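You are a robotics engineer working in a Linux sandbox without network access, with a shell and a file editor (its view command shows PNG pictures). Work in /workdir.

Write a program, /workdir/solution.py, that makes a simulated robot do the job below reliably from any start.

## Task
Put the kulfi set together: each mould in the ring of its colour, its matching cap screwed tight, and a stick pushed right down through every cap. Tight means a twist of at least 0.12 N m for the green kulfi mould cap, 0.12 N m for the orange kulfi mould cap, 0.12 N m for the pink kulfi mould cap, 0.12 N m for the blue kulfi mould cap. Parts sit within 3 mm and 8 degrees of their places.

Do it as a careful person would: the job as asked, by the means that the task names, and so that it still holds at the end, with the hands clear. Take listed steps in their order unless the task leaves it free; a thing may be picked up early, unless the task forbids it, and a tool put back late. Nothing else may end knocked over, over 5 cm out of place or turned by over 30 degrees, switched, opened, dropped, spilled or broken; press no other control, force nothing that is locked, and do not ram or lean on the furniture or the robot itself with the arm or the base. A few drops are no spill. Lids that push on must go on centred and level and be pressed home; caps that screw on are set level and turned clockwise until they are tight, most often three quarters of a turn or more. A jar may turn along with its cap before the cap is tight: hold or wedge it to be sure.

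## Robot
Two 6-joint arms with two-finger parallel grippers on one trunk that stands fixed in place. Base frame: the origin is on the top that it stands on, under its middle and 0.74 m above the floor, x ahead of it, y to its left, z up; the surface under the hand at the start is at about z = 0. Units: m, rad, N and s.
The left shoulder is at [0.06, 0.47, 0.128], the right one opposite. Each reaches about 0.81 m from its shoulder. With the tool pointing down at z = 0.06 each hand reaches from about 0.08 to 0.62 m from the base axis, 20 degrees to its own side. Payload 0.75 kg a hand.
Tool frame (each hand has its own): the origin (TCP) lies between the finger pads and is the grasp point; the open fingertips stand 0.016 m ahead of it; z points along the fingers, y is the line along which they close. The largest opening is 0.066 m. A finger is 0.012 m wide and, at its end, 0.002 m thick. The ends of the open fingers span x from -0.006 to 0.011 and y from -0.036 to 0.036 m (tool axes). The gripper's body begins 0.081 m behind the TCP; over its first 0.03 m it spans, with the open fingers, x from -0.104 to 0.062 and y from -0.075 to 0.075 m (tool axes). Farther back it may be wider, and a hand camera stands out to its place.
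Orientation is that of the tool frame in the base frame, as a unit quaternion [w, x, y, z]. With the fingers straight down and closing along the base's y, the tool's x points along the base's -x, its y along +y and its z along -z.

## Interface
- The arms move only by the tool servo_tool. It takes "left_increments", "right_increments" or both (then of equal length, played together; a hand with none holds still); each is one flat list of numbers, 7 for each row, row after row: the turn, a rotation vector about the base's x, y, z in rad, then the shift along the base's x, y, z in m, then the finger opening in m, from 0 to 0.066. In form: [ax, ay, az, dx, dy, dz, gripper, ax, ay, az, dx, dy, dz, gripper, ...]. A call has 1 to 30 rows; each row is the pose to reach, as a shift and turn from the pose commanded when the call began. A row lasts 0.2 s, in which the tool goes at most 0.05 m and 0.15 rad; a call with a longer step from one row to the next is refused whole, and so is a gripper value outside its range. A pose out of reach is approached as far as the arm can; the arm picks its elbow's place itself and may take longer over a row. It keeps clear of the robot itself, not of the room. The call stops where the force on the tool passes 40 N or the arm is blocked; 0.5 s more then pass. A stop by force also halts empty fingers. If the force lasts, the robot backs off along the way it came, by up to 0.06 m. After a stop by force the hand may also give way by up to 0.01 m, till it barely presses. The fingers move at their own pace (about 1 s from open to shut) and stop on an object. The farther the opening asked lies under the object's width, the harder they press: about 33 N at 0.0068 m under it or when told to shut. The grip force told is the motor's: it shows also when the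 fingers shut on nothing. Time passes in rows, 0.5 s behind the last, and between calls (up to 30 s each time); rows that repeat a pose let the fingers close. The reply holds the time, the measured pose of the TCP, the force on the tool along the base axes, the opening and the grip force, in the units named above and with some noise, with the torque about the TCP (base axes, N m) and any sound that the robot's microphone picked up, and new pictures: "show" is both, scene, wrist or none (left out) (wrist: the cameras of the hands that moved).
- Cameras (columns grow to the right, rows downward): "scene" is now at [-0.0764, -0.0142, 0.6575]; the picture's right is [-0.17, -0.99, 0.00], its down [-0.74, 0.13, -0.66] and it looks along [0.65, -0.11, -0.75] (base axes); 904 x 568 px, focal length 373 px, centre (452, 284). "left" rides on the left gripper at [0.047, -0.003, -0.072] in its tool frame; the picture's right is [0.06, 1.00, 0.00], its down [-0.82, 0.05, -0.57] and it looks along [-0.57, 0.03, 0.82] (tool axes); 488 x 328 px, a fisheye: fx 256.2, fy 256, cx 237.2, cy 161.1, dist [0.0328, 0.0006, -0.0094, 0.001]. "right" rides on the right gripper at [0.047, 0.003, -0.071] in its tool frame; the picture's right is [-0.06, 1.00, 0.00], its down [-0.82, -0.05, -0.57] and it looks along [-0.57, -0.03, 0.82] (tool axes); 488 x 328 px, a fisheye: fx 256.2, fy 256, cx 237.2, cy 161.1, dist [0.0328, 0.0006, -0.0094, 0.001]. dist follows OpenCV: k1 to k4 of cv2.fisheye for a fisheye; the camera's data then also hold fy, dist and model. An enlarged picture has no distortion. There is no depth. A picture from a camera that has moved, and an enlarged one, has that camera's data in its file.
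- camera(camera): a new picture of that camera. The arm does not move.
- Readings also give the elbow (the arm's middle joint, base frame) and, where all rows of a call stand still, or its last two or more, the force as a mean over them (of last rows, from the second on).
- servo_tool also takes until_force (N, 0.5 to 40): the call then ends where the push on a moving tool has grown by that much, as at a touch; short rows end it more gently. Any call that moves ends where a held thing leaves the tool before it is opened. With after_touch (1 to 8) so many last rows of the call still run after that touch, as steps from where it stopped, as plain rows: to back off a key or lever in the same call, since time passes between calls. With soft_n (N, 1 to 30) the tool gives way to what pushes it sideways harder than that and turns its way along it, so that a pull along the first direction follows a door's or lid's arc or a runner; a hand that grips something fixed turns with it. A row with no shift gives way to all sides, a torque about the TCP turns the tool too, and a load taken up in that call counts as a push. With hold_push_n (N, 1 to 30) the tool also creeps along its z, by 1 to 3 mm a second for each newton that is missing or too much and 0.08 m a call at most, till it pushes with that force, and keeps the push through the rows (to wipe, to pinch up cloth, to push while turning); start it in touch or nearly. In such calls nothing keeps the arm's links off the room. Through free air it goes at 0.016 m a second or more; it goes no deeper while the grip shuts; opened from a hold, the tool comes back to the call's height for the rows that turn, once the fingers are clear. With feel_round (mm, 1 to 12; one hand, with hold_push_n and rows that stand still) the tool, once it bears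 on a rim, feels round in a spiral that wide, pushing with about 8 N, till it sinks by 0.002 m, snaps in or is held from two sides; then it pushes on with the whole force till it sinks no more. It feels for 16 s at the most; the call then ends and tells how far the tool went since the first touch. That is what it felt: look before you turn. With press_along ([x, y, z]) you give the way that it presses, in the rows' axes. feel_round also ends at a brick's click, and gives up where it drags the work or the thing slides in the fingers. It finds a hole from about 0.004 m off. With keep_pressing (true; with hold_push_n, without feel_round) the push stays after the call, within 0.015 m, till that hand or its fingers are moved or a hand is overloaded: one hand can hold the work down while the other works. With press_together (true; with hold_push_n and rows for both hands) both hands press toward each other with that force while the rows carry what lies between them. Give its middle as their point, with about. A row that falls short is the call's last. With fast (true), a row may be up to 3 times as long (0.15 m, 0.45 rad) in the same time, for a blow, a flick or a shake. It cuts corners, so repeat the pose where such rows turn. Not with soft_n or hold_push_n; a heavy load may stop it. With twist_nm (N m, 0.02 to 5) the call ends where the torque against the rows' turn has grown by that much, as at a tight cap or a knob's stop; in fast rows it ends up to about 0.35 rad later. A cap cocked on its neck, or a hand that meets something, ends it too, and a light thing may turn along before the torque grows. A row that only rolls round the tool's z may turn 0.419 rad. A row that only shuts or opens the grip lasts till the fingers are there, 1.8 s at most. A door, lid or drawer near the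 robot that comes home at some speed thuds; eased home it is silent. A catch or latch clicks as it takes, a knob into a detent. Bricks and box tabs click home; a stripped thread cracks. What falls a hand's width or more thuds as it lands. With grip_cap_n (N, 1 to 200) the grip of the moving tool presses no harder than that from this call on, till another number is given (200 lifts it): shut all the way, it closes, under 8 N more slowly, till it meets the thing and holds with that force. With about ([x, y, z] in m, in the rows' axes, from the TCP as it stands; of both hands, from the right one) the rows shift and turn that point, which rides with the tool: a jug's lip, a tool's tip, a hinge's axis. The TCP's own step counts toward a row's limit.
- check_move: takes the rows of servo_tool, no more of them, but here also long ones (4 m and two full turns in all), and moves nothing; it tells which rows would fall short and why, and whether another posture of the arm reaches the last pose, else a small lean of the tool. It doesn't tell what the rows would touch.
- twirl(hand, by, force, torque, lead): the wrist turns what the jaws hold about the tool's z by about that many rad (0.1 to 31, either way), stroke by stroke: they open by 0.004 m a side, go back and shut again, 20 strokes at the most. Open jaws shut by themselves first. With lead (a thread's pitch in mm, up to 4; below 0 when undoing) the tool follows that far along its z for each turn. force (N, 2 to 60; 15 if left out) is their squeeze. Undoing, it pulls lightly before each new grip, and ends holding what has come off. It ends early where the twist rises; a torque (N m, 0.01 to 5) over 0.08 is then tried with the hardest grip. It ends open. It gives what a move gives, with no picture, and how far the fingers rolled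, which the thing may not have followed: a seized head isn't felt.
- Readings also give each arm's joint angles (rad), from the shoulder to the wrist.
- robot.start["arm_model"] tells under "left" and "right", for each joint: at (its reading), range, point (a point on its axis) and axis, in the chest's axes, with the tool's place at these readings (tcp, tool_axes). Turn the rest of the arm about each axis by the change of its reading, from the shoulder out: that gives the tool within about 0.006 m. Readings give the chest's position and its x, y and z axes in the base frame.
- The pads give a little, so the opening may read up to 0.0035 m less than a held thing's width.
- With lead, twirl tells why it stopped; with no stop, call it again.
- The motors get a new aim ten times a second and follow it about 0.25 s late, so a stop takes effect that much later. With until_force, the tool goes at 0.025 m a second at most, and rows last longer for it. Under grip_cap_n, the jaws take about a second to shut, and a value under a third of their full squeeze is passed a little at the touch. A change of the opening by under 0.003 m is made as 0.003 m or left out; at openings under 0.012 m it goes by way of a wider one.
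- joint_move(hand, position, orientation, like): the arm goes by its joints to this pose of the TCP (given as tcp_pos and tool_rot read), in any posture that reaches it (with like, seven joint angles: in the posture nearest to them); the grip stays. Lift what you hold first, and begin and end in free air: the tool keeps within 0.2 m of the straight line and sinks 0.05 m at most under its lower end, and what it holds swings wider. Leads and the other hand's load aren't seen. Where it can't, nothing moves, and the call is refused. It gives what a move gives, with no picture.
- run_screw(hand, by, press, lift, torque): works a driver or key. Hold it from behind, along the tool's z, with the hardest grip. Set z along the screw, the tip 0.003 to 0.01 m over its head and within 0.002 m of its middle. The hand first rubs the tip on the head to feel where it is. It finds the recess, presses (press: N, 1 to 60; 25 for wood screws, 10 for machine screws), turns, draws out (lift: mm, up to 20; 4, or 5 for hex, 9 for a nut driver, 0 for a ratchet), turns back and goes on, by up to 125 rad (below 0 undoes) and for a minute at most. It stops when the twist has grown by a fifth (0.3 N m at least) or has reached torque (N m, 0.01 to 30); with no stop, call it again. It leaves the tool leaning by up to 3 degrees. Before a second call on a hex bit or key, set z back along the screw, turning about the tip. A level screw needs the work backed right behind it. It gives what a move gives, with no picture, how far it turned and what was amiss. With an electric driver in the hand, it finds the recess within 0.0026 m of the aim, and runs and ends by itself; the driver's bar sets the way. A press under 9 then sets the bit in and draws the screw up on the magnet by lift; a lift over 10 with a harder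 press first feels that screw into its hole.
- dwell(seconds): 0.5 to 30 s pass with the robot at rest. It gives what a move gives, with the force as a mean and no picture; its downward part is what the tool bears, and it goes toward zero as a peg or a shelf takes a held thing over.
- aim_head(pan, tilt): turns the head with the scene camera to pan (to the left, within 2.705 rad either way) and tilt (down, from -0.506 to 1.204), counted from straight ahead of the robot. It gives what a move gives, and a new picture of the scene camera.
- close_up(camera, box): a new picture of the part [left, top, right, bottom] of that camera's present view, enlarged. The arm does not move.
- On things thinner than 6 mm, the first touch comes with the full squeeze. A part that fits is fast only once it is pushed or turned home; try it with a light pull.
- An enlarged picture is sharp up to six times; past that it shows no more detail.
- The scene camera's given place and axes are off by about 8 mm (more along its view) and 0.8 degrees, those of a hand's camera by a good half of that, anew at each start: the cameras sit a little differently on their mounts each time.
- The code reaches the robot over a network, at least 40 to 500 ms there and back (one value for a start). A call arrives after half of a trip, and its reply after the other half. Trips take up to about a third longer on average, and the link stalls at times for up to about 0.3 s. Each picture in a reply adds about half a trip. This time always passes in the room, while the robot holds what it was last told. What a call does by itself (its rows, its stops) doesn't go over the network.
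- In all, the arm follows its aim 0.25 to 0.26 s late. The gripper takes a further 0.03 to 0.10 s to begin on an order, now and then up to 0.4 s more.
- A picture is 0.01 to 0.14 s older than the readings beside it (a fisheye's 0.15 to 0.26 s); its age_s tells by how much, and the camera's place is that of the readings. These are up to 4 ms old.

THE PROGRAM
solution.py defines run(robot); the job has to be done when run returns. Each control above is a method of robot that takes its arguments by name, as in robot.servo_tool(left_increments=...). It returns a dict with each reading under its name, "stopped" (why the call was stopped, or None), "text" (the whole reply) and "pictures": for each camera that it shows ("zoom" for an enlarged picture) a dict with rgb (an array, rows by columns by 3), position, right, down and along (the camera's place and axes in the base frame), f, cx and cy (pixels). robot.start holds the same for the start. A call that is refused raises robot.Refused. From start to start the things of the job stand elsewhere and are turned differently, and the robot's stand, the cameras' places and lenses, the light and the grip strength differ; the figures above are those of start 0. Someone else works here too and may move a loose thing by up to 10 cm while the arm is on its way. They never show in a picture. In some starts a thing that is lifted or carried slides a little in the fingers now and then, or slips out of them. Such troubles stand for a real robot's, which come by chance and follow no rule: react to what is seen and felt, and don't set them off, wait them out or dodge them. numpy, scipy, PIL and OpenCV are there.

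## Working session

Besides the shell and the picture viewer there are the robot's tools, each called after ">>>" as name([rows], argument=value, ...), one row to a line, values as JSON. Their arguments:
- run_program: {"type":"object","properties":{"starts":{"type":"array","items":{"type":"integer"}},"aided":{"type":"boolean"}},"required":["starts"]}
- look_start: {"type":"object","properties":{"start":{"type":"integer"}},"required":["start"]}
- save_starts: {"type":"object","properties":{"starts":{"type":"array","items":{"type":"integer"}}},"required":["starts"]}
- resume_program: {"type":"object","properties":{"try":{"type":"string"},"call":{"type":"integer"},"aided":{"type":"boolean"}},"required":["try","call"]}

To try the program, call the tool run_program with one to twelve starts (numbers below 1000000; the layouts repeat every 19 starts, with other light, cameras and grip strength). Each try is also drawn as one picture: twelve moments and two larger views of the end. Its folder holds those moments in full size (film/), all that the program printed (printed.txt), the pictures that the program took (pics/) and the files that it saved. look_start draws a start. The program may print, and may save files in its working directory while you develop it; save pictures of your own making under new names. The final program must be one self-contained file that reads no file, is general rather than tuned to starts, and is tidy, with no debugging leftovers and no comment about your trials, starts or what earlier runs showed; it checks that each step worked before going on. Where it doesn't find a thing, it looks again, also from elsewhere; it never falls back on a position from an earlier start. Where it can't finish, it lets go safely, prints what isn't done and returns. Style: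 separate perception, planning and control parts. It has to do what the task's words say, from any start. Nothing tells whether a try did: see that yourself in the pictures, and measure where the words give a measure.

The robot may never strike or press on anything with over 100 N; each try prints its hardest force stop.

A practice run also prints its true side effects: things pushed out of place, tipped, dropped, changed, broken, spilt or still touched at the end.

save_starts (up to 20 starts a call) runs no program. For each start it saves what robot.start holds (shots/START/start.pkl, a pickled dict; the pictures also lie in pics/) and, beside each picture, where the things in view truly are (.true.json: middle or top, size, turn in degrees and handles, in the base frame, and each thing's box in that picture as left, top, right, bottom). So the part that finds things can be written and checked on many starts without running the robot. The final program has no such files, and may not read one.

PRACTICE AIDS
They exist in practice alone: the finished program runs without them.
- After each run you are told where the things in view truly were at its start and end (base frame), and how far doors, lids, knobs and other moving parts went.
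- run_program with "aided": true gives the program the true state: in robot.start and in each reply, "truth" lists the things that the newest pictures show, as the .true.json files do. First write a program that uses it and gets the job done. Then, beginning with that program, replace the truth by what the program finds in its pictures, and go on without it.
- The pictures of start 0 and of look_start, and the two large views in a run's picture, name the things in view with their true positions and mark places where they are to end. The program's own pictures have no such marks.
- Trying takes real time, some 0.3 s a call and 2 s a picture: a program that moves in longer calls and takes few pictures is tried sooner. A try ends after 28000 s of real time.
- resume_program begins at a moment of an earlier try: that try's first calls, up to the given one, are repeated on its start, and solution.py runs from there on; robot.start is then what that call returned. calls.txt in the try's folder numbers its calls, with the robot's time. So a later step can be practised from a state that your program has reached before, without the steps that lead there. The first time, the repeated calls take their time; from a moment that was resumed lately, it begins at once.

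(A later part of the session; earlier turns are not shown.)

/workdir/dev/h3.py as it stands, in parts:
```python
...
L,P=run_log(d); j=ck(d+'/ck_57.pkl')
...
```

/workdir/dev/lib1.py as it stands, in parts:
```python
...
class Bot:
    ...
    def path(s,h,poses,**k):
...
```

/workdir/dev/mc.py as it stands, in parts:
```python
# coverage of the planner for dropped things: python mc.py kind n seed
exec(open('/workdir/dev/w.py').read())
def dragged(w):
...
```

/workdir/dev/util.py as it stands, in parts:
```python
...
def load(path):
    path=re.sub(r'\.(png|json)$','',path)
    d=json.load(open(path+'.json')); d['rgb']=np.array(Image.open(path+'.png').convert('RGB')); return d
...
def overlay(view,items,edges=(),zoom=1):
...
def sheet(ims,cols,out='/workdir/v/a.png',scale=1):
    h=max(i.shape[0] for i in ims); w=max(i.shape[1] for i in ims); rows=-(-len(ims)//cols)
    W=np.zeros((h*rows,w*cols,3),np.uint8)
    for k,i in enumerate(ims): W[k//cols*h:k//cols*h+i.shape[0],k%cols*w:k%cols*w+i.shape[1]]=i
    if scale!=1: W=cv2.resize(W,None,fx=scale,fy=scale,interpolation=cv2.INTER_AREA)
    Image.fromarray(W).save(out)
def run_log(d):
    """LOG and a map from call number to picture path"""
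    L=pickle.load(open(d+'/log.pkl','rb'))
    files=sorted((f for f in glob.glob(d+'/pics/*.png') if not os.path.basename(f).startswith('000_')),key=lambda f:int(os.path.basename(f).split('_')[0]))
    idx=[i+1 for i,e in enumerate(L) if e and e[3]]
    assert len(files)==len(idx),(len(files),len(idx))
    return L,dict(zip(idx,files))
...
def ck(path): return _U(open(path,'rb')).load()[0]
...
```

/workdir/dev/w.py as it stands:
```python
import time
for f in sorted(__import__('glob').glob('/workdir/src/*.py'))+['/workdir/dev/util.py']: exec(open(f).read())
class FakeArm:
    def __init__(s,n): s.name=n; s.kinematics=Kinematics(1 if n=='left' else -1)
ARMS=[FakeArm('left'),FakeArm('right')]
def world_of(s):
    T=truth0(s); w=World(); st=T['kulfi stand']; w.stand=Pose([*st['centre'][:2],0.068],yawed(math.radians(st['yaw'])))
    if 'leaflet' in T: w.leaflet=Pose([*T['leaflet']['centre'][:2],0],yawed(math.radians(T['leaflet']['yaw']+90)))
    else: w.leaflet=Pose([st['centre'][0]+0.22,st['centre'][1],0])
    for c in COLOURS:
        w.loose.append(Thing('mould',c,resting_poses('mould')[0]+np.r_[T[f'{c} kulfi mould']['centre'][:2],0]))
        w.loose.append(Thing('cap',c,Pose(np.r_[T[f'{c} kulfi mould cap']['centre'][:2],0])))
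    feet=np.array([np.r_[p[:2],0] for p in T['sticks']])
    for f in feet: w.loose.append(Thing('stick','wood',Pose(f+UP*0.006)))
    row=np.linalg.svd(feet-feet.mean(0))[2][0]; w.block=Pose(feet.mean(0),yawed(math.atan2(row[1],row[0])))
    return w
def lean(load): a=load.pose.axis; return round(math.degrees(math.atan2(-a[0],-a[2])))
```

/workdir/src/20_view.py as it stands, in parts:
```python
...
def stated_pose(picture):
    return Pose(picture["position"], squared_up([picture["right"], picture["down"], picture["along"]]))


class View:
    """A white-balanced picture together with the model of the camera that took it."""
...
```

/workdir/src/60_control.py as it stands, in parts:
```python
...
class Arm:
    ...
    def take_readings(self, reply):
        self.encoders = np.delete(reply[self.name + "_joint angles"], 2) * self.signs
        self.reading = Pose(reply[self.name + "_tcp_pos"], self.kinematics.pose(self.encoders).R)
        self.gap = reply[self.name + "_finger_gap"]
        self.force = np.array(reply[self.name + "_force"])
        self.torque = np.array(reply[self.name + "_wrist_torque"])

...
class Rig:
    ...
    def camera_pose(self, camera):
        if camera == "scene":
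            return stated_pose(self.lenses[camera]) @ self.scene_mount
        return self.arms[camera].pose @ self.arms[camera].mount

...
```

View /workdir/runs/032_start133/film.png

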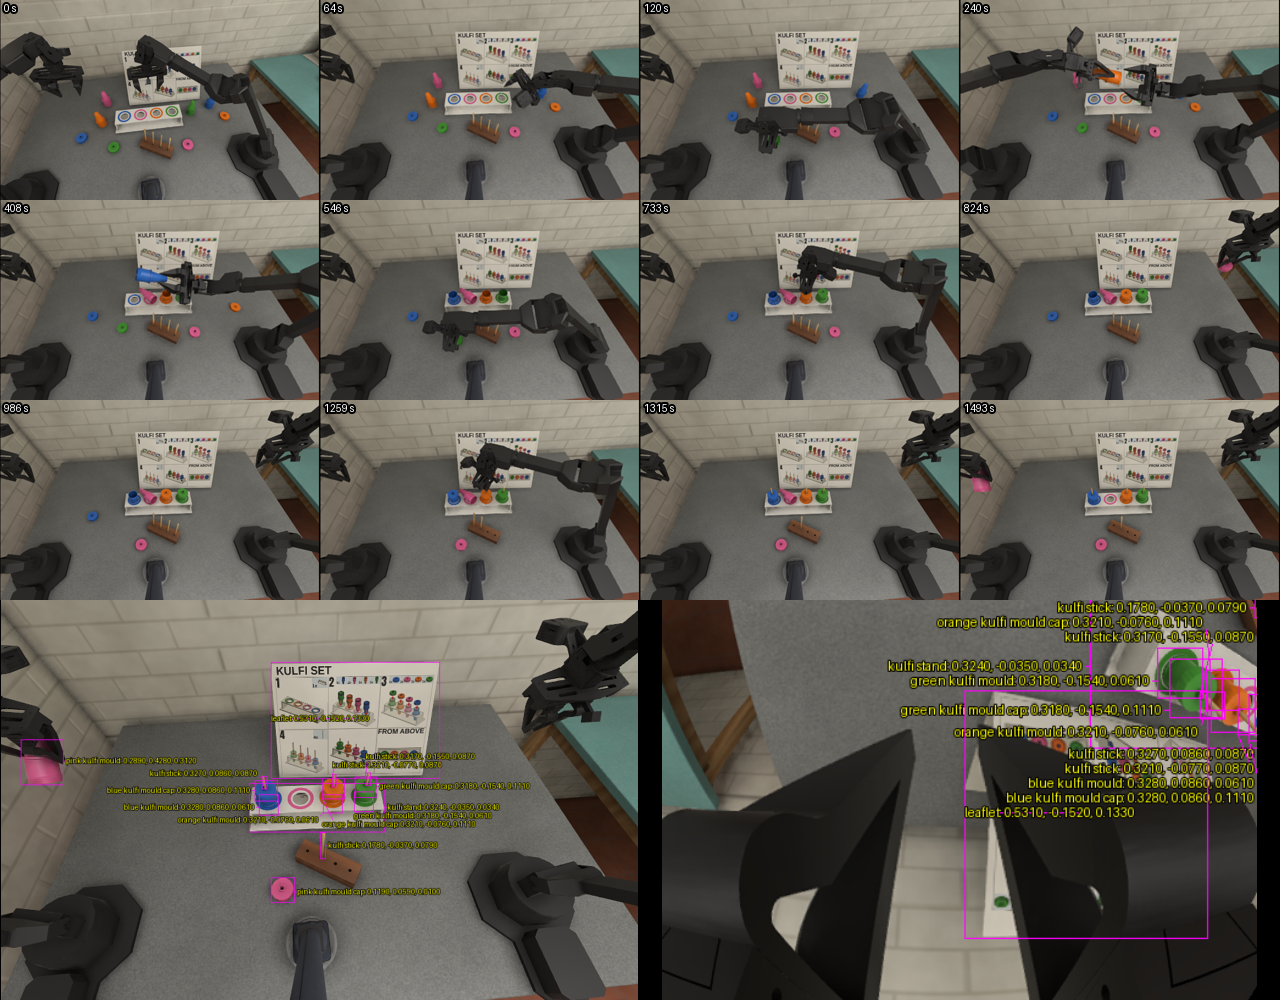

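```bash
cd /workdir && cat > /tmp/s.py <<'EOF'
import sys
exec(open('/workdir/dev/w.py').read())
d=sys.argv[1]; L,P=run_log(d); ims=[]
for c in map(int,sys.argv[2:]):
    k=min(P,key=lambda i:abs(i-c)); im=np.array(Image.open(P[k]).convert('RGB'))
    s=488/im.shape[1]; im=cv2.resize(im,None,fx=s,fy=s,interpolation=cv2.INTER_AREA)[:328]
    cv2.putText(im,f'{k} {os.path.basename(P[k])}',(4,14),0,0.5,(255,255,0),1); ims.append(im)
sheet(ims,3)
EOF
cp /tmp/s.py dev/s.py; python dev/s.py runs/032_start133 189 194 206 209 218 222 234 485 842 851 889 894; grep -n "pink kulfi mould'" -r /dev/null; python - <<'EOF'
import pickle
L=pickle.load(open('/workdir/runs/032_start133/log.pkl','rb'))
for c in (189,194,201,206,234):
    print(c,[t for t in L[c-1][2].get('truth',[]) if t['name']=='pink kulfi mould'])
EOF
```

```text
189 [{'name': 'pink kulfi mould', 'centre': [0.366, 0.162, 0.051], 'size': [0.047, 0.045, 0.102], 'yaw': -59.0, 'tilt': 134, 'foot_top_z': [-0.006, 0.107]}]
194 [{'name': 'pink kulfi mould', 'centre': [0.366, 0.162, 0.051], 'size': [0.047, 0.045, 0.102], 'yaw': -59.0, 'tilt': 134, 'foot_top_z': [-0.006, 0.107]}]
201 [{'name': 'pink kulfi mould', 'centre': [0.366, 0.162, 0.051], 'size': [0.047, 0.045, 0.102], 'yaw': -59.0, 'tilt': 134, 'foot_top_z': [-0.006, 0.107]}]
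206 [{'name': 'pink kulfi mould', 'centre': [0.366, 0.162, 0.051], 'size': [0.047, 0.045, 0.102], 'yaw': -59.0, 'tilt': 134, 'foot_top_z': [-0.006, 0.107]}]
234 [{'name': 'pink kulfi mould', 'centre': [0.344, 0.02, 0.087], 'size': [0.047, 0.045, 0.102], 'yaw': 136.0, 'tilt': 86, 'foot_top_z': [0.052, 0.122]}]
```

View /workdir/v/a.png

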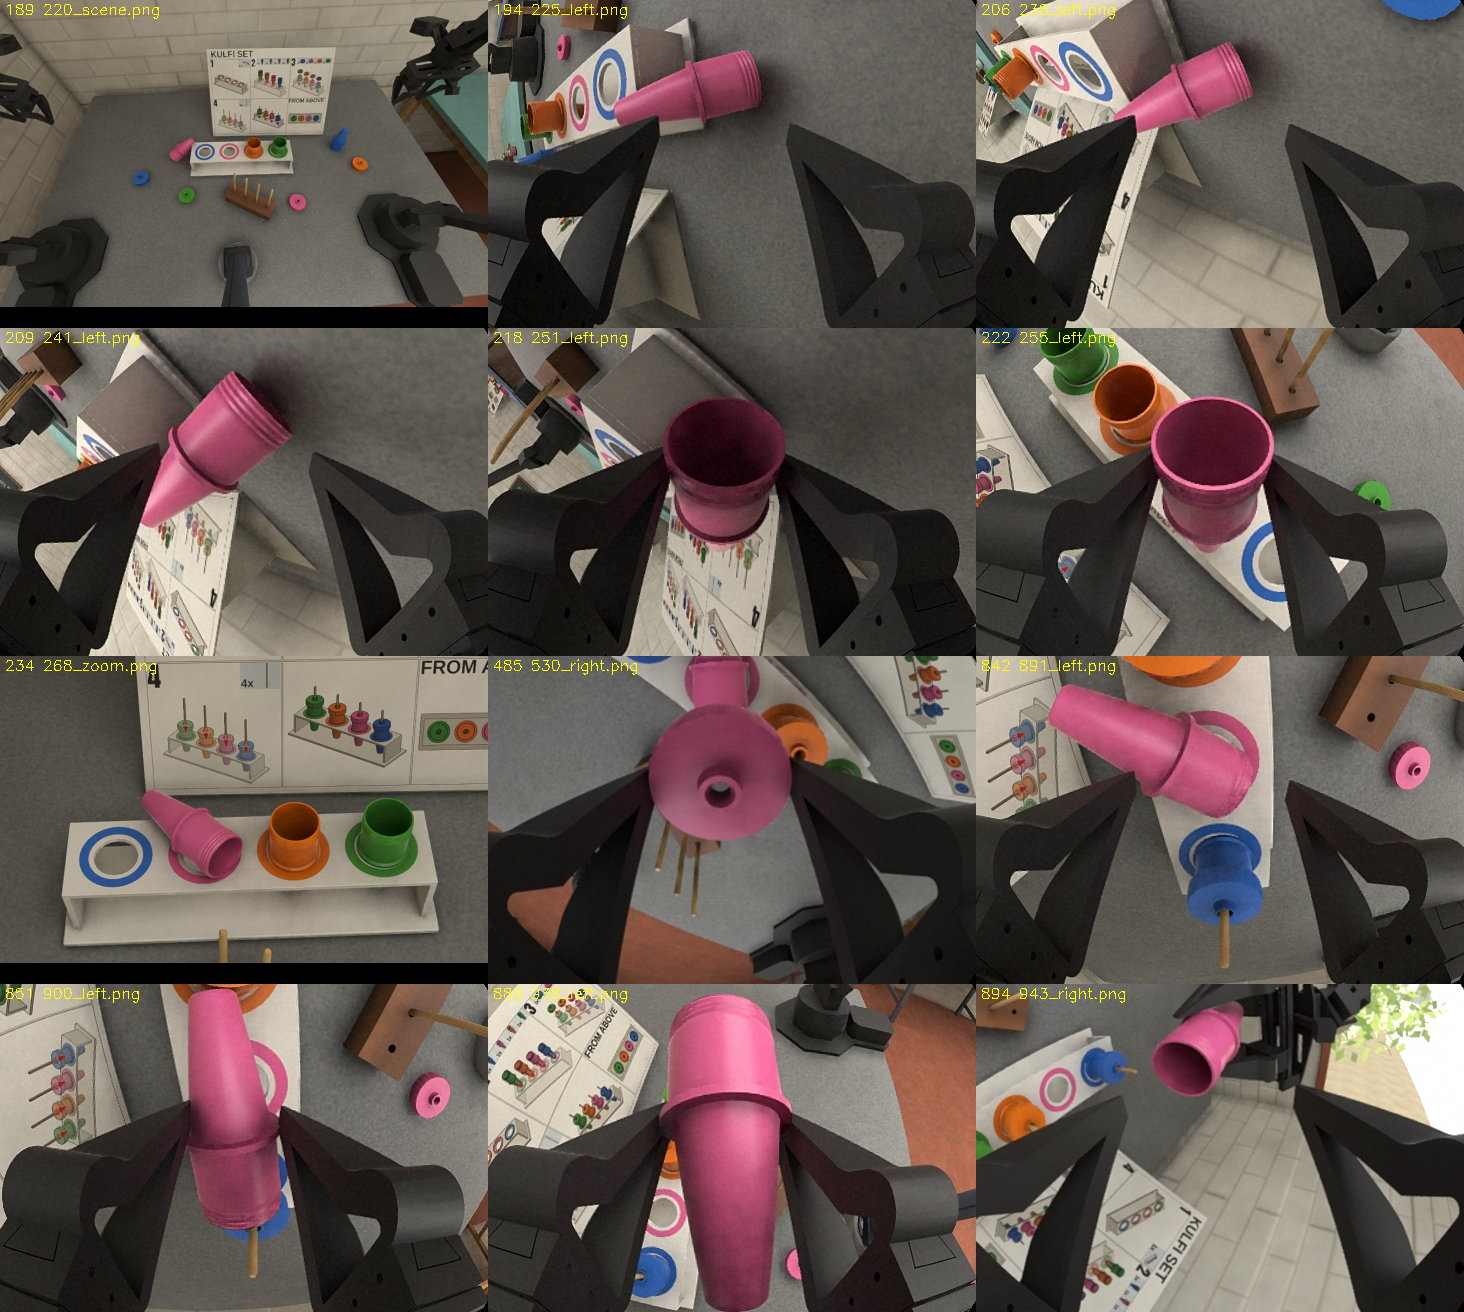

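```bash
cd /workdir && sed -n '/^#717 STAGE/,/^#854 (setback/p' runs/032_start135/printed.txt | grep -v "stack\|headopening" | cut -c1-260; python dev/s.py runs/032_start135 726 731 739 743 751 754 757 767 773 816 817 818
```

```text
#717 STAGE lay stick
#717 LET GO stick
#720 releasing stick [445.6 160.9  18.3] tilt 12.1 z 147.8 xy [422.6 179.3] q6 0.00 F [-1.2 -0.9  2. ] T [0.05 0.04 0.  ] gap 0.0047
#722 released left
#722 checkpoint 722
#725   stand [368.  -28.5  68. ] -96.6
#726 parts ['ws^192,7', 'ws^179,-25', 'wsL375,214'] done 9 fitted 9 leaflet [620. -64.   0.] [0.614, -0.048, 0.133] block [197.7  27.7   0. ]
#726 STAGE tight stick orange
#726 TIGHT left stick Spot(height=0.0725, depth=0.014, width=0.005) tool lean 0.0 at [375.7 214.    3. ]
#731   see stick OK moved [ 4.6  1.6 -1.6] turn 2.6 sup 0.21 share 0.95 err ([3.3, -8.5, -1.6], 'tilt', 87.4, 90)
#734   see stick OK moved [ 2.2 -2.3 -1.2] turn 0.8 sup 0.20 share 0.99 err ([5.5, -10.8, -2.8], 'tilt', 86.7, 90)
#736 grasped left stick pad [ 2.9 -0.  15.5] lean (90.1, 0.0) gap 0.0047 q [-0.67  0.42  1.73  0.    1.05  0.02] lead [-1.6 -2.9 -2.7 -3.2 -4.7  2.7] est [ -4.8  -1.1  -8.5 -11.3 -19.   -5.2]
#739   see stick OK moved [-1.8  1.7  1.1] turn 1.7 sup 0.17 share 0.99 err ([3.7, -8.5, -2.2], 'tilt', 87.9, 90)
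#739   in hand left stick pad [ 5.5  0.1 14.6] lean (88.4, -0.2) gap 0.0047
#739 put_down [ 27.5 120.    3. ]
#743   see stick OK moved [-1.  -0.2 -0.4] turn 0.3 sup 0.17 share 0.98 err ([-5.5, -4.2, -2.0], 'tilt', 89.7, 91)
#743   in hand left stick pad [ 4.5  0.3 15. ] lean (-91.4, 0.1) gap 0.0047
#744 releasing stick [ 26.4 119.    4.3] tilt 90.0 z 19.0 xy [ 94.1 121.9] q6 1.65 F [-1.  -0.5  1.6] T [ 0.07 -0.01  0.04] gap 0.0047
#746 released left
#750   see stick OK moved [ 0.9 -5.9 -0. ] turn 0.7 sup 0.12 share 0.93 err ([-2.8, -4.5, -0.5], 'tilt', 1.7, 2)
#753   see stick OK moved [ 1.8 -7.8 -0.5] turn 0.2 sup 0.13 share 0.93 err ([-2.4, -5.5, -1.0], 'tilt', 1.6, 2)
#755 grasped left stick pad [ 2.5 -0.2  7.7] lean (16.9, -0.2) gap 0.0047 q [-1.28  0.27  1.54 -0.03  1.07  0.06] lead [-3.7 -8.7 -6.2 -0.4 -3.3  1.2] est [ 4.2 -6.7 -7.6 10.2 -2.7 -2.3]
#758   see stick OK moved [-0.3  1.7 -1.1] turn 7.1 sup 0.12 share 0.94 err ([-2.2, -3.5, -3.8], 'tilt', 9.5, 2)
#758   in hand left stick pad [-1.7  0.2 10.6] lean (24.1, 0.0) gap 0.0047
#758 LET GO stick
#761 releasing stick [100.3  14.7 162.5] tilt 175.5 z 151.0 xy [99.7 19.7] q6 0.00 F [ 1.  -0.8  1.8] T [ 0.1   0.03 -0.02] gap 0.0047
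#763 released left
#763 checkpoint 763
#766   stand [368.  -28.5  68. ] -96.6
#771 parts ['ws^179,-24'] done 9 fitted 9 leaflet [620. -64.   0.] [0.614, -0.048, 0.133] block [197.8  28.3   0. ]
#775   see stick OK moved [ 0.6 -6.  -0.1] turn 0.6 sup 0.12 share 0.89 err ([-2.6, -4.6, -0.6], 'tilt', 1.2, 2)
#778   see stick OK moved [ 1.7 -7.8 -0.8] turn 0.2 sup 0.14 share 0.91 err ([-2.3, -5.5, -1.4], 'tilt', 1.4, 2)
#780 grasped left stick pad [2.6 0.1 8.1] lean (16.8, 0.2) gap 0.0047 q [-1.32  0.35  1.42 -0.02  1.08  0.01] lead [ 5.3 -8.7 -2.8 -5.7 -3.5  1.5] est [12.7 -0.3 -0.9 19.7  2.7  2.1]
#783   see stick OK moved [-0.1 -0.1 -3.3] turn 0.3 sup 0.11 share 0.95 err ([-2.2, -6.2, -4.9], 'tilt', 2.0, 2)
#783   in hand left stick pad [ 3.4  0.3 11.3] lean (16.8, 0.4) gap 0.0047
#787   see stick OK moved [0.1 0.5 3.6] turn 0.7 sup 0.14 share 0.96 err ([-0.4, -8.1, -0.9], 'tilt', 0.8, 1)
#787   in hand left stick pad [2.3 0.2 7.9] lean (17.2, -0.2) gap 0.0047
#787   opening 0.005 score 0.56 [373.8  10.3 123.9] [2.2 0.6 0. ]
#790   see stick OK moved [ 0.1 -0.1  0.3] turn 0.5 sup 0.14 share 0.95 err ([-1.0, -7.8, -1.2], 'tilt', 0.4, 1)
#790   in hand left stick pad [2.7 0.1 7.5] lean (16.9, -0.3) gap 0.0047
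#790   opening 0.005 score 0.57 [373.6  10.5 123.9] [2.  0.8 0. ]
#795   trim 0.6
#796   sink 18.5 z 244.4 xy [378.1   5.9] q6 0.01 F [-0.2  1.1  1.3] T [ 0.   -0.01 -0.03] gap 0.0047 tip [375.9  10.8 111.7]
#796 threaded [373.6  10.5 123.9] tip [375.9  10.8 111.7] z 244.4 xy [378.1   5.9] q6 0.01 F [-0.2  1.1  1.3] T [ 0.   -0.01 -0.03] gap 0.0047
#800   sink 11.4 z 145.7 xy [373.7   9.3] q6 0.01 F [-3.5  4.3  5.8] T [0.09 0.1  0.06] gap 0.0047 tip [372.5  11.1  12.9]
#801 releasing stick [372.6  10.9  12.9] tilt 0.7 z 145.7 xy [373.8   9.2] q6 0.01 F [-3.1  4.7  0. ] T [-0.05 -0.13  0.05] gap 0.0047
#803 released left
#803 checkpoint 803
#807   stand [367.9 -28.7  68. ] -96.6
#812 parts [] done 10 fitted 10 leaflet [620. -64.   0.] [0.614, -0.048, 0.133] block [198.1  29.2   0. ]
#812 ==== DO fit_stick pink t 1414.8 real 2979
#854 parts [] done 10 fitted 10 leaflet [620. -64.   0.] [0.614, -0.048, 0.133] block [197.8  28.9   0. ]
#854 (setback in) fit_stick pick_up ['fit_stick', 'fetch', '_staged_pick', 'pick_up']
```

View /workdir/v/a.png

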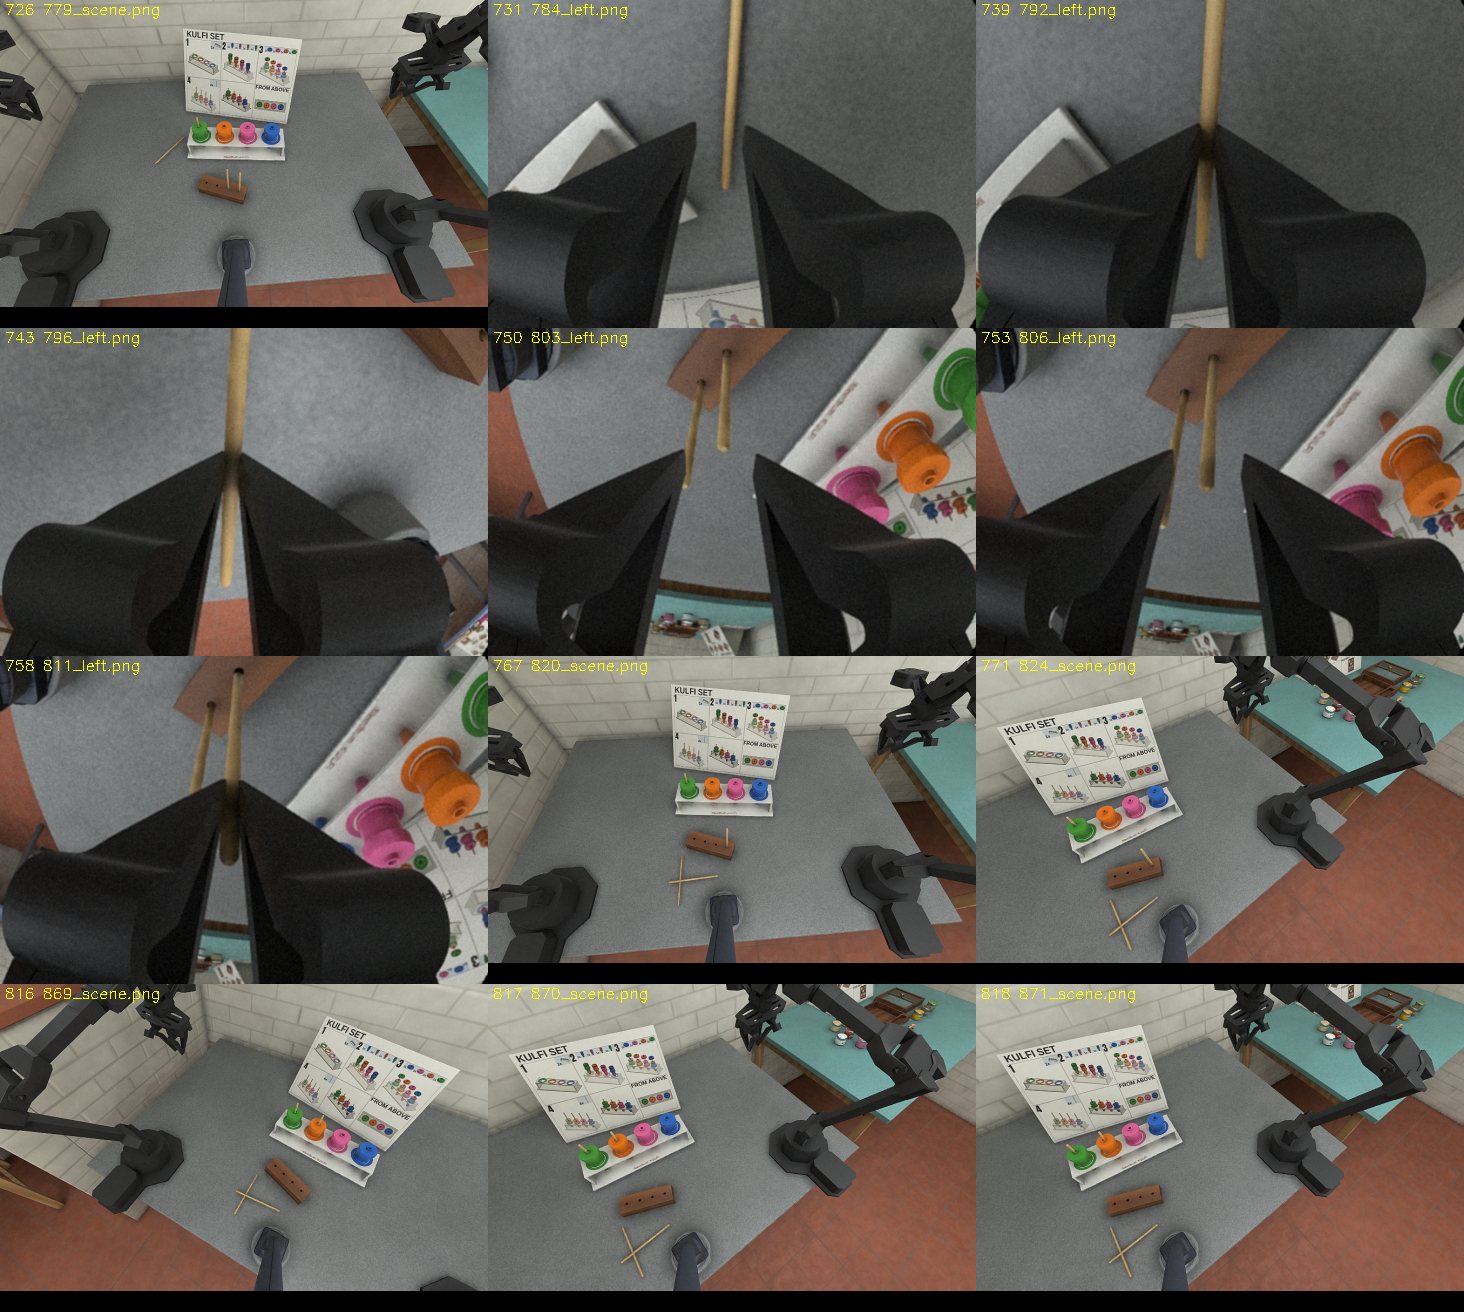

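```bash
cd /workdir && sed -n '/^#67[0-9] ==== DO/,/^#760/p' runs/032_start145/printed.txt | grep -v "stack\|headopening" | cut -c1-260 | head -50; echo; sed -n '/^#655 TIGHT/,/^#720/p' runs/032_start143/printed.txt | grep -v "stack\|headopening" | cut -c1-260 | head -30; echo; sed -n '/^#831 TIGHT/,/^#925/p' runs/032_start139/printed.txt | grep -v "stack\|headopening" | cut -c1-260 | head -40; python dev/s.py runs/032_start145 680 684 695 705 708 724 729 732 743 747 757 760
```

```text
#679 ==== DO fit_stick pink t 1210.9 real 2576
#684   see stick NO moved [-4.8 -2.5  0.1] turn 0.3 sup 0.02 share 1.00 err ([-3.5, -10.8, 0.6], 'tilt', 1.1, 4)
#684 (setback in) fit_stick grasp ['fit_stick', 'fetch', '_staged_pick', 'pick_up', 'grasp']
Setback: the stick is not where it was
#684 withdraw
#689 checkpoint 689
#690   stand [247.6  -2.2  68. ] -90.0
#691 parts ['ws^122,61', 'ws^124,30'] done 10 fitted 10 leaflet [516.  -8.   0.] [0.511, -0.005, 0.133] block [113.6   9.9   0. ]
#691 ==== DO fit_stick pink t 1233.5 real 2622
#695   see stick NO moved [-5.6 -3.7  0.1] turn 0.3 sup 0.02 share 1.00 err ([-4.7, -11.9, 0.5], 'tilt', 1.1, 4)
#695 (setback in) fit_stick grasp ['fit_stick', 'fetch', '_staged_pick', 'pick_up', 'grasp']
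Setback: the stick is not where it was
#695 withdraw
#700 checkpoint 700
#701   stand [247.6  -2.2  68. ] -90.0
#702 parts ['ws^122,61', 'ws^124,30'] done 10 fitted 10 leaflet [516.  -8.   0.] [0.511, -0.005, 0.133] block [113.6  10.    0. ]
#702 ==== DO fit_stick blue t 1254.6 real 2660
#706   see stick OK moved [ 1.1  7.3 -0.2] turn 1.3 sup 0.07 share 1.00 err ([-1.7, -1.4, -0.8], 'tilt', 3.3, 3)
#709   see stick OK moved [ 2.3  7.6 -1.3] turn 0.4 sup 0.09 share 0.95 err ([-1.5, -0.5, -2.1], 'tilt', 3.7, 3)
#712 grasped right stick pad [ 2.6 -0.   7.8] lean (-0.0, -0.0) gap 0.0044 q [1.44 0.63 0.93 0.04 1.53 0.3 ] lead [ -3.9 -37.3 -15.1   4.9  -4.9   2.3] est [ -4.3 -10.  -11.9  -2.1  -8.6   6.5]
#715   see stick OK moved [ 0.1  0.9 -4.7] turn 2.2 sup 0.13 share 0.99 err ([-1.1, 0.1, -5.7], 'tilt', 2.8, 3)
#715   in hand right stick pad [-0.1  0.1 12.6] lean (2.2, 0.1) gap 0.0044
#715 STAGE lay stick
#715 LET GO stick
#718 releasing stick [157.6 179.4  16.3] tilt 26.3 z 139.4 xy [148.3 118.7] q6 -0.00 F [0.  1.  2.5] T [-0.07 -0.02  0.03] gap 0.0044
#720 released right
#720 checkpoint 720
#723   stand [247.6  -2.2  68. ] -90.0
#724 parts ['ws^122,30', 'wsL150,127'] done 10 fitted 10 leaflet [516.  -8.   0.] [0.511, -0.005, 0.133] block [113.6   9.7   0. ]
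#724 STAGE tight stick blue
#724 TIGHT left stick Spot(height=0.133, depth=0.014, width=0.005) tool lean 0.0 at [150.5 127.3   3. ]
#729   see stick OK moved [-6.2 -6.2  3.6] turn 10.2 sup 0.22 share 0.95 err ([-2.7, -7.9, -18.4], 'tilt', 82.5, 72)
#732   see stick OK moved [-1.5  0.7  7.3] turn 6.4 sup 0.24 share 0.96 err ([-4.2, -7.2, -11.0], 'tilt', 76.1, 72)
   # 736 servo_tool ['stopped in row 1 (left hand): the force on the tool passed its limit at 44 N (the readings are from after the stop); the commanded pose is now the measured one']
#736 (setback in) fit_stick aim_along ['fit_stick', 'fetch', '_staged_pick', 'pick_up', 'grasp', 'settle', 'glide', 'aim_along']
Setback: stopped in row 1 (left hand): the force on the tool passed its limit at 44 N (the readings are from after the stop); the commanded pose is now the measured one
#736 withdraw
#741 checkpoint 741
#742   stand [247.6  -2.2  68. ] -90.0
#743 parts ['ws^124,30', 'wsL150,127'] done 10 fitted 10 leaflet [516.  -8.   0.] [0.511, -0.005, 0.133] block [113.6   9.8   0. ]
#743 ==== DO fit_stick blue t 1320.8 real 2780
#747   see stick NO moved [-5.7  3.7  0.2] turn 0.2 sup 0.02 share 0.86 err ([2.5, -3.4, 0.6], 'tilt', 1.3, 4)
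#747 (setback in) fit_stick grasp ['fit_stick', 'fetch', '_staged_pick', 'pick_up', 'grasp']
Setback: the stick is not where it was
#747 withdraw
#752 checkpoint 752
#753   stand [247.6  -2.2  68. ] -90.0
#754 parts ['ws^122,30', 'wsL150,127'] done 10 fitted 10 leaflet [516.  -8.   0.] [0.511, -0.005, 0.133] block [113.6   9.9   0. ]
#754 ==== DO fit_stick pink t 1341.5 real 2816
#758   see stick OK moved [-4.8  2.8  0.6] turn 0.4 sup 0.03 share 0.90 err ([1.7, -4.6, 1.1], 'tilt', 0.9, 4)

#655 TIGHT right stick Spot(height=0.0725, depth=0.014, width=0.005) tool lean 0.0 at [149.8  76.3   3. ]
#660   see stick OK moved [ 3.8  5.8 -1.9] turn 2.8 sup 0.20 share 0.98 err ([1.6, 4.1, -1.9], 'tilt', 87.2, 90)
#663   see stick OK moved [ 0.3  3.2 -1.4] turn 0.5 sup 0.20 share 0.93 err ([1.8, 7.4, -3.3], 'tilt', 86.7, 90)
#669 grasped right stick pad [ 2.7  0.  17.2] lean (90.2, 0.2) gap 0.0047 q [ 1.41  0.96  0.73  0.    1.51 -0.  ] lead [ -1.   12.3 -10.1   0.5  -3.7   1.2] est [ -4.9  15.2  -4.3  -8.2 -61.2   3.3]
#672   see stick OK moved [-0.4 -2.   1.3] turn 1.8 sup 0.17 share 0.90 err ([1.5, 5.2, -2.8], 'tilt', 87.5, 89)
#672   in hand right stick pad [ 4.8  0.1 16. ] lean (88.6, -0.4) gap 0.0047
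#672 handover
#676   see stick OK moved [-0.2  0.8  1.2] turn 0.7 sup 0.17 share 0.89 err ([0.8, -1.6, -4.1], 'tilt', 45.5, 47)
#676   in hand right stick pad [ 6.3 -0.1 15.8] lean (-92.1, 0.3) gap 0.0047
#681   see stick OK moved [-0.9 -4.   5.3] turn 1.2 sup 0.10 share 0.85 err ([-3.2, 2.0, 1.2], 'tilt', 46.6, 47)
#684   see stick OK moved [ 2.7 -8.5 -1.4] turn 0.3 sup 0.12 share 0.85 err ([-2.7, 0.2, -0.2], 'tilt', 46.6, 47)
#686 grasped left stick pad [1.7 0.3 8.4] lean (10.0, 0.3) gap 0.0047 q [-1.06 -0.17  1.57 -0.37  0.86 -0.21] lead [ -1.8  -5.7 -17.2 -11.9  -7.6   2.6] est [  4.7  -8.4 -12.9  -5.3 -15.5  -6.8]
#686 releasing stick [241.6 -51.6 270.2] tilt 45.4 z 327.3 xy [241.7 -15.8] q6 2.50 F [0.8 2.  1.1] T [ 0.04  0.05 -0.02] gap 0.0047
#688 released right
#690   see stick NO moved [ 2.9 -2.3  1.3] turn 2.0 sup 0.08 share 0.69 err ([0.4, -1.5, 0.5], 'tilt', 45.2, 45)
#690   see stick NO moved [ 3.8 -0.1  4.5] turn 3.8 sup 0.08 share 0.57 err ([1.3, 0.8, 3.7], 'tilt', 44.1, 45)
#690 (setback in) fit_stick check_load ['fit_stick', 'fetch', 'pass_on', 'hand_over', 'check_load']
Setback: the stick is not in the hand as it was
#690 withdraw
#701   see stick OK moved [ 4.9 -0.5 -7.9] turn 1.3 sup 0.09 share 0.86 err ([-0.3, -1.2, -6.2], 'tilt', 0.6, 1)
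#701   in hand left stick pad [-2.6  0.1 17.3] lean (11.2, -0.2) gap 0.0047
#701 checkpoint 701
#702   stand [ 294.4 -119.2   68. ] -89.2
#703 parts ['ws^190,-32', 'ws^188,-68', 'ws^186,-105'] done 8 fitted 8 leaflet [604.   0.   0.] [0.6, 0.004, 0.133] block [186.2 -83.3   0. ]
#703 ==== DO fit_stick green t 1174.2 real 2496
#707   see stick OK moved [-0.3  1.   5. ] turn 0.4 sup 0.11 share 0.92 err ([-0.1, -1.8, -2.0], 'tilt', 0.4, 1)
#707   in hand left stick pad [-3.   0.1 12.2] lean (11.6, -0.3) gap 0.0047
#707   opening 0.005 score 0.64 [292.9  -0.6 124.3] [ 2. -1.  0.]
#710   see stick OK moved [ 0.1 -0.1  0.4] turn 0.5 sup 0.10 share 0.90 err ([-0.5, -1.5, -1.5], 'tilt', 0.1, 1)
#710   in hand left stick pad [-2.8  0.1 11.3] lean (11.2, -0.3) gap 0.0047

#831 TIGHT right stick Spot(height=0.0725, depth=0.014, width=0.005) tool lean 10.0 at [ 268.4 -112.6    3. ]
#836   see stick OK moved [ 4.1  3.3 -1.8] turn 2.8 sup 0.21 share 0.94 err ([-1.5, 1.7, -1.8], 'tilt', 87.3, 90)
#839   see stick OK moved [ 1.6  2.6 -1.1] turn 0.8 sup 0.20 share 0.96 err ([0.1, 4.3, -2.9], 'tilt', 86.5, 90)
#845 grasped right stick pad [ 3.5  0.  17.9] lean (90.4, 0.0) gap 0.0047 q [ 1.14  0.45  1.68 -0.18  1.09  0.19] lead [-28.3  19.6   9.  -10.   -6.1   1.7] est [-53.8  26.7  12.1 -62.9 -28.9   4.6]
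#848   see stick OK moved [0.2 0.3 0.4] turn 1.2 sup 0.18 share 0.95 err ([0.1, 4.7, -4.0], 'tilt', 87.4, 90)
#848   in hand right stick pad [ 3.1 -0.1 17.6] lean (89.3, 0.1) gap 0.0047
#848 put_down [67.5 80.   3. ]
#852   see stick OK moved [1.7 0.  0.8] turn 0.6 sup 0.18 share 0.94 err ([-9.0, -0.6, -3.0], 'tilt', 89.3, 93)
#852   in hand right stick pad [ 4.8 -0.1 16.7] lean (-91.3, -0.1) gap 0.0047
#853 releasing stick [67.  80.8  1.7] tilt 89.9 z 18.5 xy [134.3  81. ] q6 -1.69 F [0.7 1.  2.9] T [-0.09 -0.05 -0.01] gap 0.0047
#855 released right
#862   see stick OK moved [ 4.2  1.6 -1.6] turn 1.4 sup 0.23 share 0.97 err ([-3.8, 0.6, -1.6], 'tilt', 88.6, 90)
#865   see stick NO moved [0. 0. 0.] turn 0.0 sup 0.00 share 0.00 err ([1.2, 75.6, -1.6], 'tilt', 88.6, 90)
#865 (setback in) fit_stick grasp ['fit_stick', 'fetch', '_staged_pick', 'pick_up', 'grasp']
Setback: the stick is not where it was
#865 withdraw
#870 checkpoint 870
#871   stand [ 350.8 -136.    68. ] 70.2
#872 parts ['wsL136,3'] done 11 fitted 11 leaflet [620. -96.   0.] [0.614, -0.1, 0.133] block [172.4 -89.2   0. ]
#872 ==== DO fit_stick blue t 1461.2 real 3060
#872 TIGHT right stick Spot(height=0.04, depth=0.014, width=0.005) tool lean 10.0 at [136.7   3.1   3. ]
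#877   see stick OK moved [ 3.1  1.9 -1.8] turn 1.0 sup 0.25 share 0.96 err ([-3.1, -1.0, -1.8], 'tilt', 89.1, 90)
#880   see stick OK moved [ 0.1  0.3 -1.3] turn 1.3 sup 0.25 share 0.96 err ([-3.0, -0.7, -3.1], 'tilt', 89.7, 90)
#886 grasped right stick pad [-29.2  -0.   17.8] lean (90.0, 0.0) gap 0.0047 q [1.46 0.46 1.67 0.02 0.84 1.41] lead [ 15.4  13.8   7.7   0.8 -18.2   7. ] est [ 17.6  22.3   1.2  11.2 -35.6   7.5]
#889   see stick OK moved [-0.1 -0.3  1.1] turn 0.5 sup 0.24 share 0.96 err ([-3.7, -1.1, -3.3], 'tilt', 89.1, 90)
#889   in hand right stick pad [-29.   -0.1  16.7] lean (89.6, 0.1) gap 0.0047
#889 put_down [67.5 80.   3. ]
#893   see stick OK moved [-0.  -0.1 -0.1] turn 0.1 sup 0.24 share 0.94 err ([-3.6, -1.5, -3.6], 'tilt', 89.9, 91)
#893   in hand right stick pad [-29.   -0.2  16.8] lean (89.5, 0.1) gap 0.0047
#898 releasing stick [68.1 77.9  1.6] tilt 89.8 z 18.7 xy [111.8  78. ] q6 1.48 F [ 0.2  1.8 -1. ] T [-0.02  0.04  0.08] gap 0.0047
#900 released right
#906   see stick OK moved [ 0.   0.1 -1.3] turn 1.6 sup 0.22 share 0.98 err ([-4.0, 0.1, -1.3], 'tilt', 88.4, 90)
#909   see stick OK moved [ 2.3  0.1 -1.1] turn 0.1 sup 0.21 share 0.99 err ([-1.7, 0.2, -2.4], 'tilt', 88.3, 90)
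#911 grasped left stick pad [ 1.8  0.  14.8] lean (90.1, 0.4) gap 0.0047 q [-1.34  0.34  1.85 -0.03  0.95 -1.32] lead [ 4.4 -3.2 -3.1 -3.9 -8.6  8.1] est [  7.   -0.4  -7.9  15.  -20.9   4.2]
#914   see stick OK moved [ 2.6 -0.  -1.9] turn 1.0 sup 0.20 share 0.99 err ([0.9, 0.5, -4.8], 'tilt', 88.8, 90)
#914   in hand left stick pad [-0.8 -0.  16.7] lean (89.2, -0.0) gap 0.0047
#914 handover
#918   see stick OK moved [-0.9  5.5 -0.9] turn 0.2 sup 0.17 share 0.98 err ([-5.0, -1.9, -0.6], 'tilt', 45.2, 44)
#918   in hand left stick pad [ 3.7 -0.1 13.4] lean (89.1, -0.2) gap 0.0047
#922   see stick OK moved [ 6.7 10.  -0.4] turn 1.4 sup 0.14 share 0.88 err ([-3.0, 2.1, -3.0], 'tilt', 44.1, 44)
```

View /workdir/v/a.png

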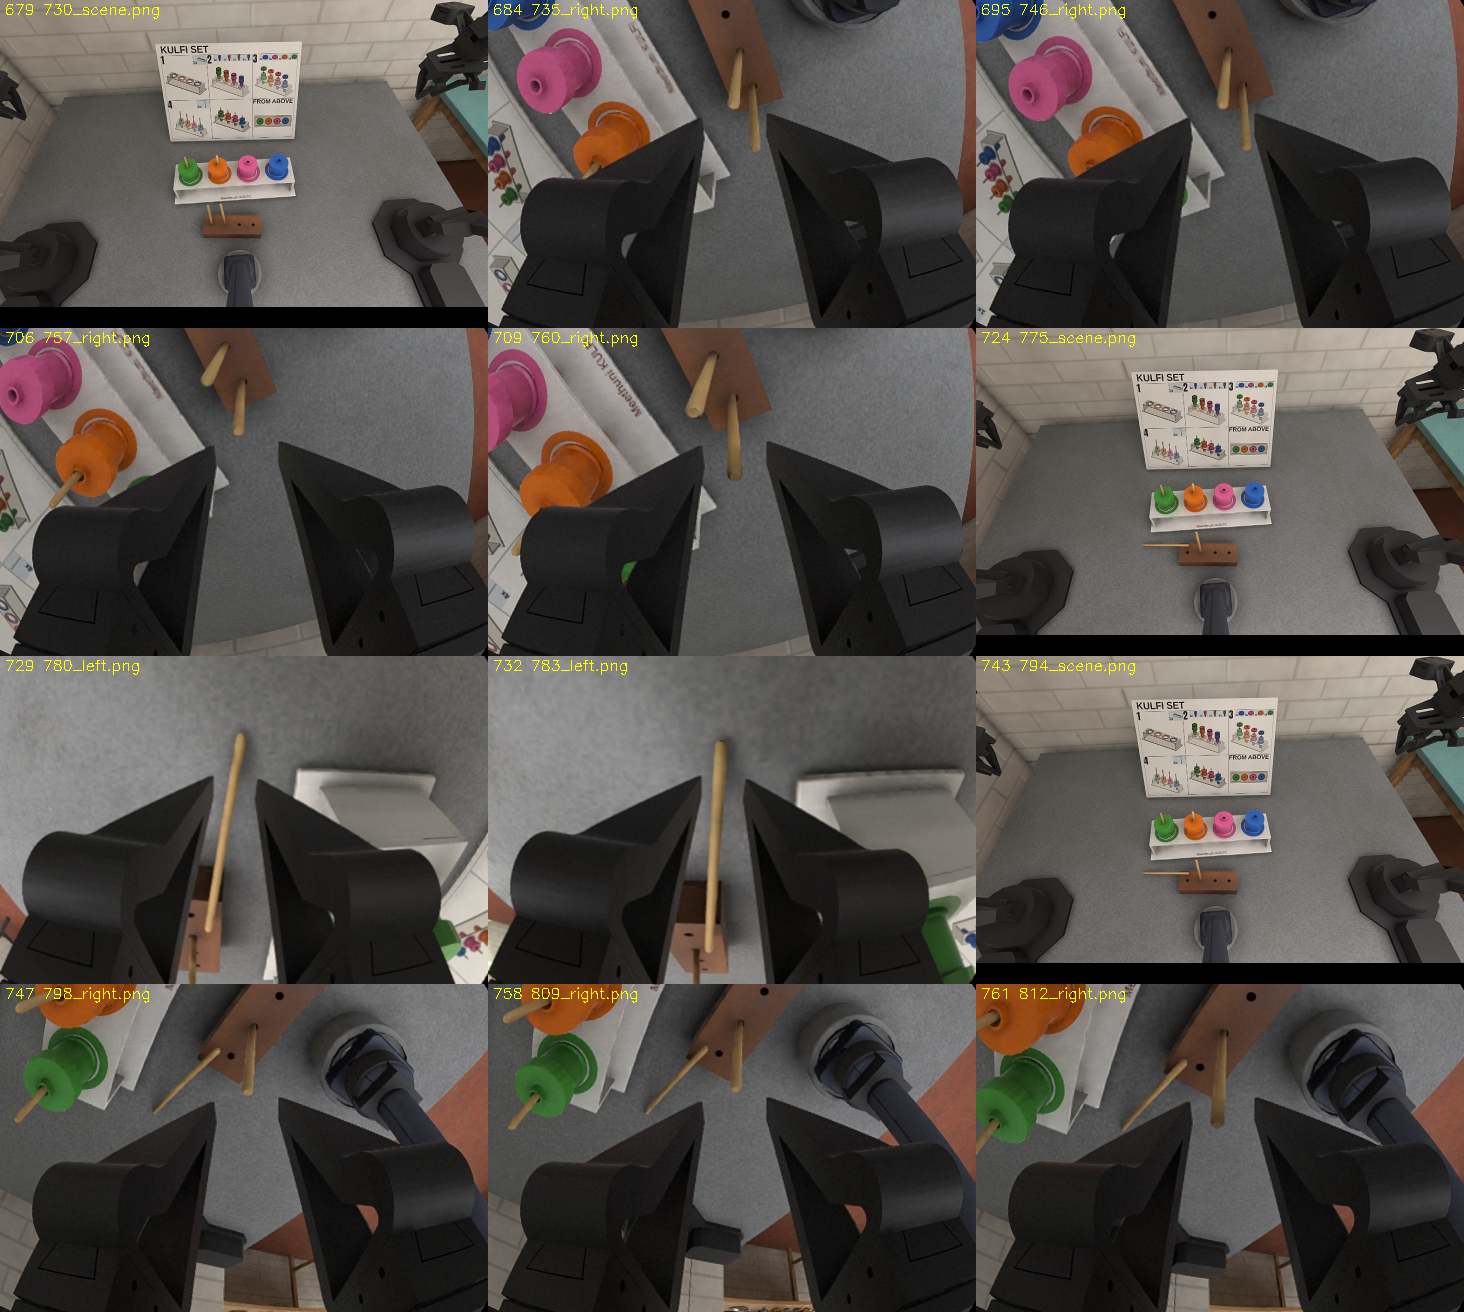

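```bash
cd /workdir && cat > dev/m1.py <<'EOF'
exec(open('/workdir/dev/w.py').read())
def hand_view(d,c,L=None,P=None):
    if L is None: L,P=run_log(d)
    cks=sorted(int(f.split('_')[-1][:-4]) for f in glob.glob(d+'/ck_*.pkl')); k=max([x for x in cks if x<=c] or [cks[0]])
    j=ck(f'{d}/ck_{k}.pkl'); r=L[c-1][2]; cam=L[c-1][1]['camera']
    for a in j.arms: a.take_readings(r if 'left_tcp_pos' in r else next(e[2] for e in L[c-1::-1] if 'left_tcp_pos' in e[2]))
    p=load(P[c])
    pose=stated_pose(p)@j.rig.scene_mount if cam=='scene' else j.rig.camera_pose(cam)
    return j,View(p,pose,j.rig.casts[cam])
if __name__=='__main__':
    ims=[]
    for s,cs in ((145,(684,706,747)),(135,(758,750)),(143,(690,))):
        d=f'/workdir/runs/032_start{s}'; L,P=run_log(d)
        for c in cs:
            j,v=hand_view(d,c,L,P); x0=150
            im=overlay(v,[],['wood'],3)[:600,x0*3:x0*3+480]; ims.append(im)
            hue=np.clip((v.hsv[...,0]-10)/40,0,1)*(v.hsv[...,1]>0.2)
            ims.append(cv2.resize(cv2.applyColorMap(np.uint8(hue*255),cv2.COLORMAP_JET)[...,::-1],None,fx=3,fy=3,interpolation=0)[:600,x0*3:x0*3+480])
            print(s,c,j.rig.casts)
    sheet(ims,4,scale=0.8)
EOF
python dev/m1.py
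```

```text
145 684 {'scene': array([1.0348, 1.    , 0.9621]), 'right': array([1.0028, 1.0058, 0.9941]), 'left': array([1.0325, 1.0057, 0.9628])}
145 706 {'scene': array([1.0348, 1.    , 0.9621]), 'right': array([1.0028, 1.0058, 0.9941]), 'left': array([1.0325, 1.0057, 0.9628])}
145 747 {'scene': array([1.0348, 1.    , 0.9621]), 'right': array([1.0028, 1.0058, 0.9941]), 'left': array([1.0325, 1.0057, 0.9628])}
135 758 {'scene': array([1.0093, 1.017 , 0.9716]), 'right': array([1.0337, 1.0057, 0.96  ]), 'left': array([1.0031, 1.0138, 0.9833])}
135 750 {'scene': array([1.0093, 1.017 , 0.9716]), 'right': array([1.0337, 1.0057, 0.96  ]), 'left': array([1.0031, 1.0138, 0.9833])}
143 690 {'scene': array([1.0546, 1.0145, 0.9286]), 'right': array([1.0355, 1.0145, 0.95  ]), 'left': array([1.0451, 1.0149, 0.9395])}
```

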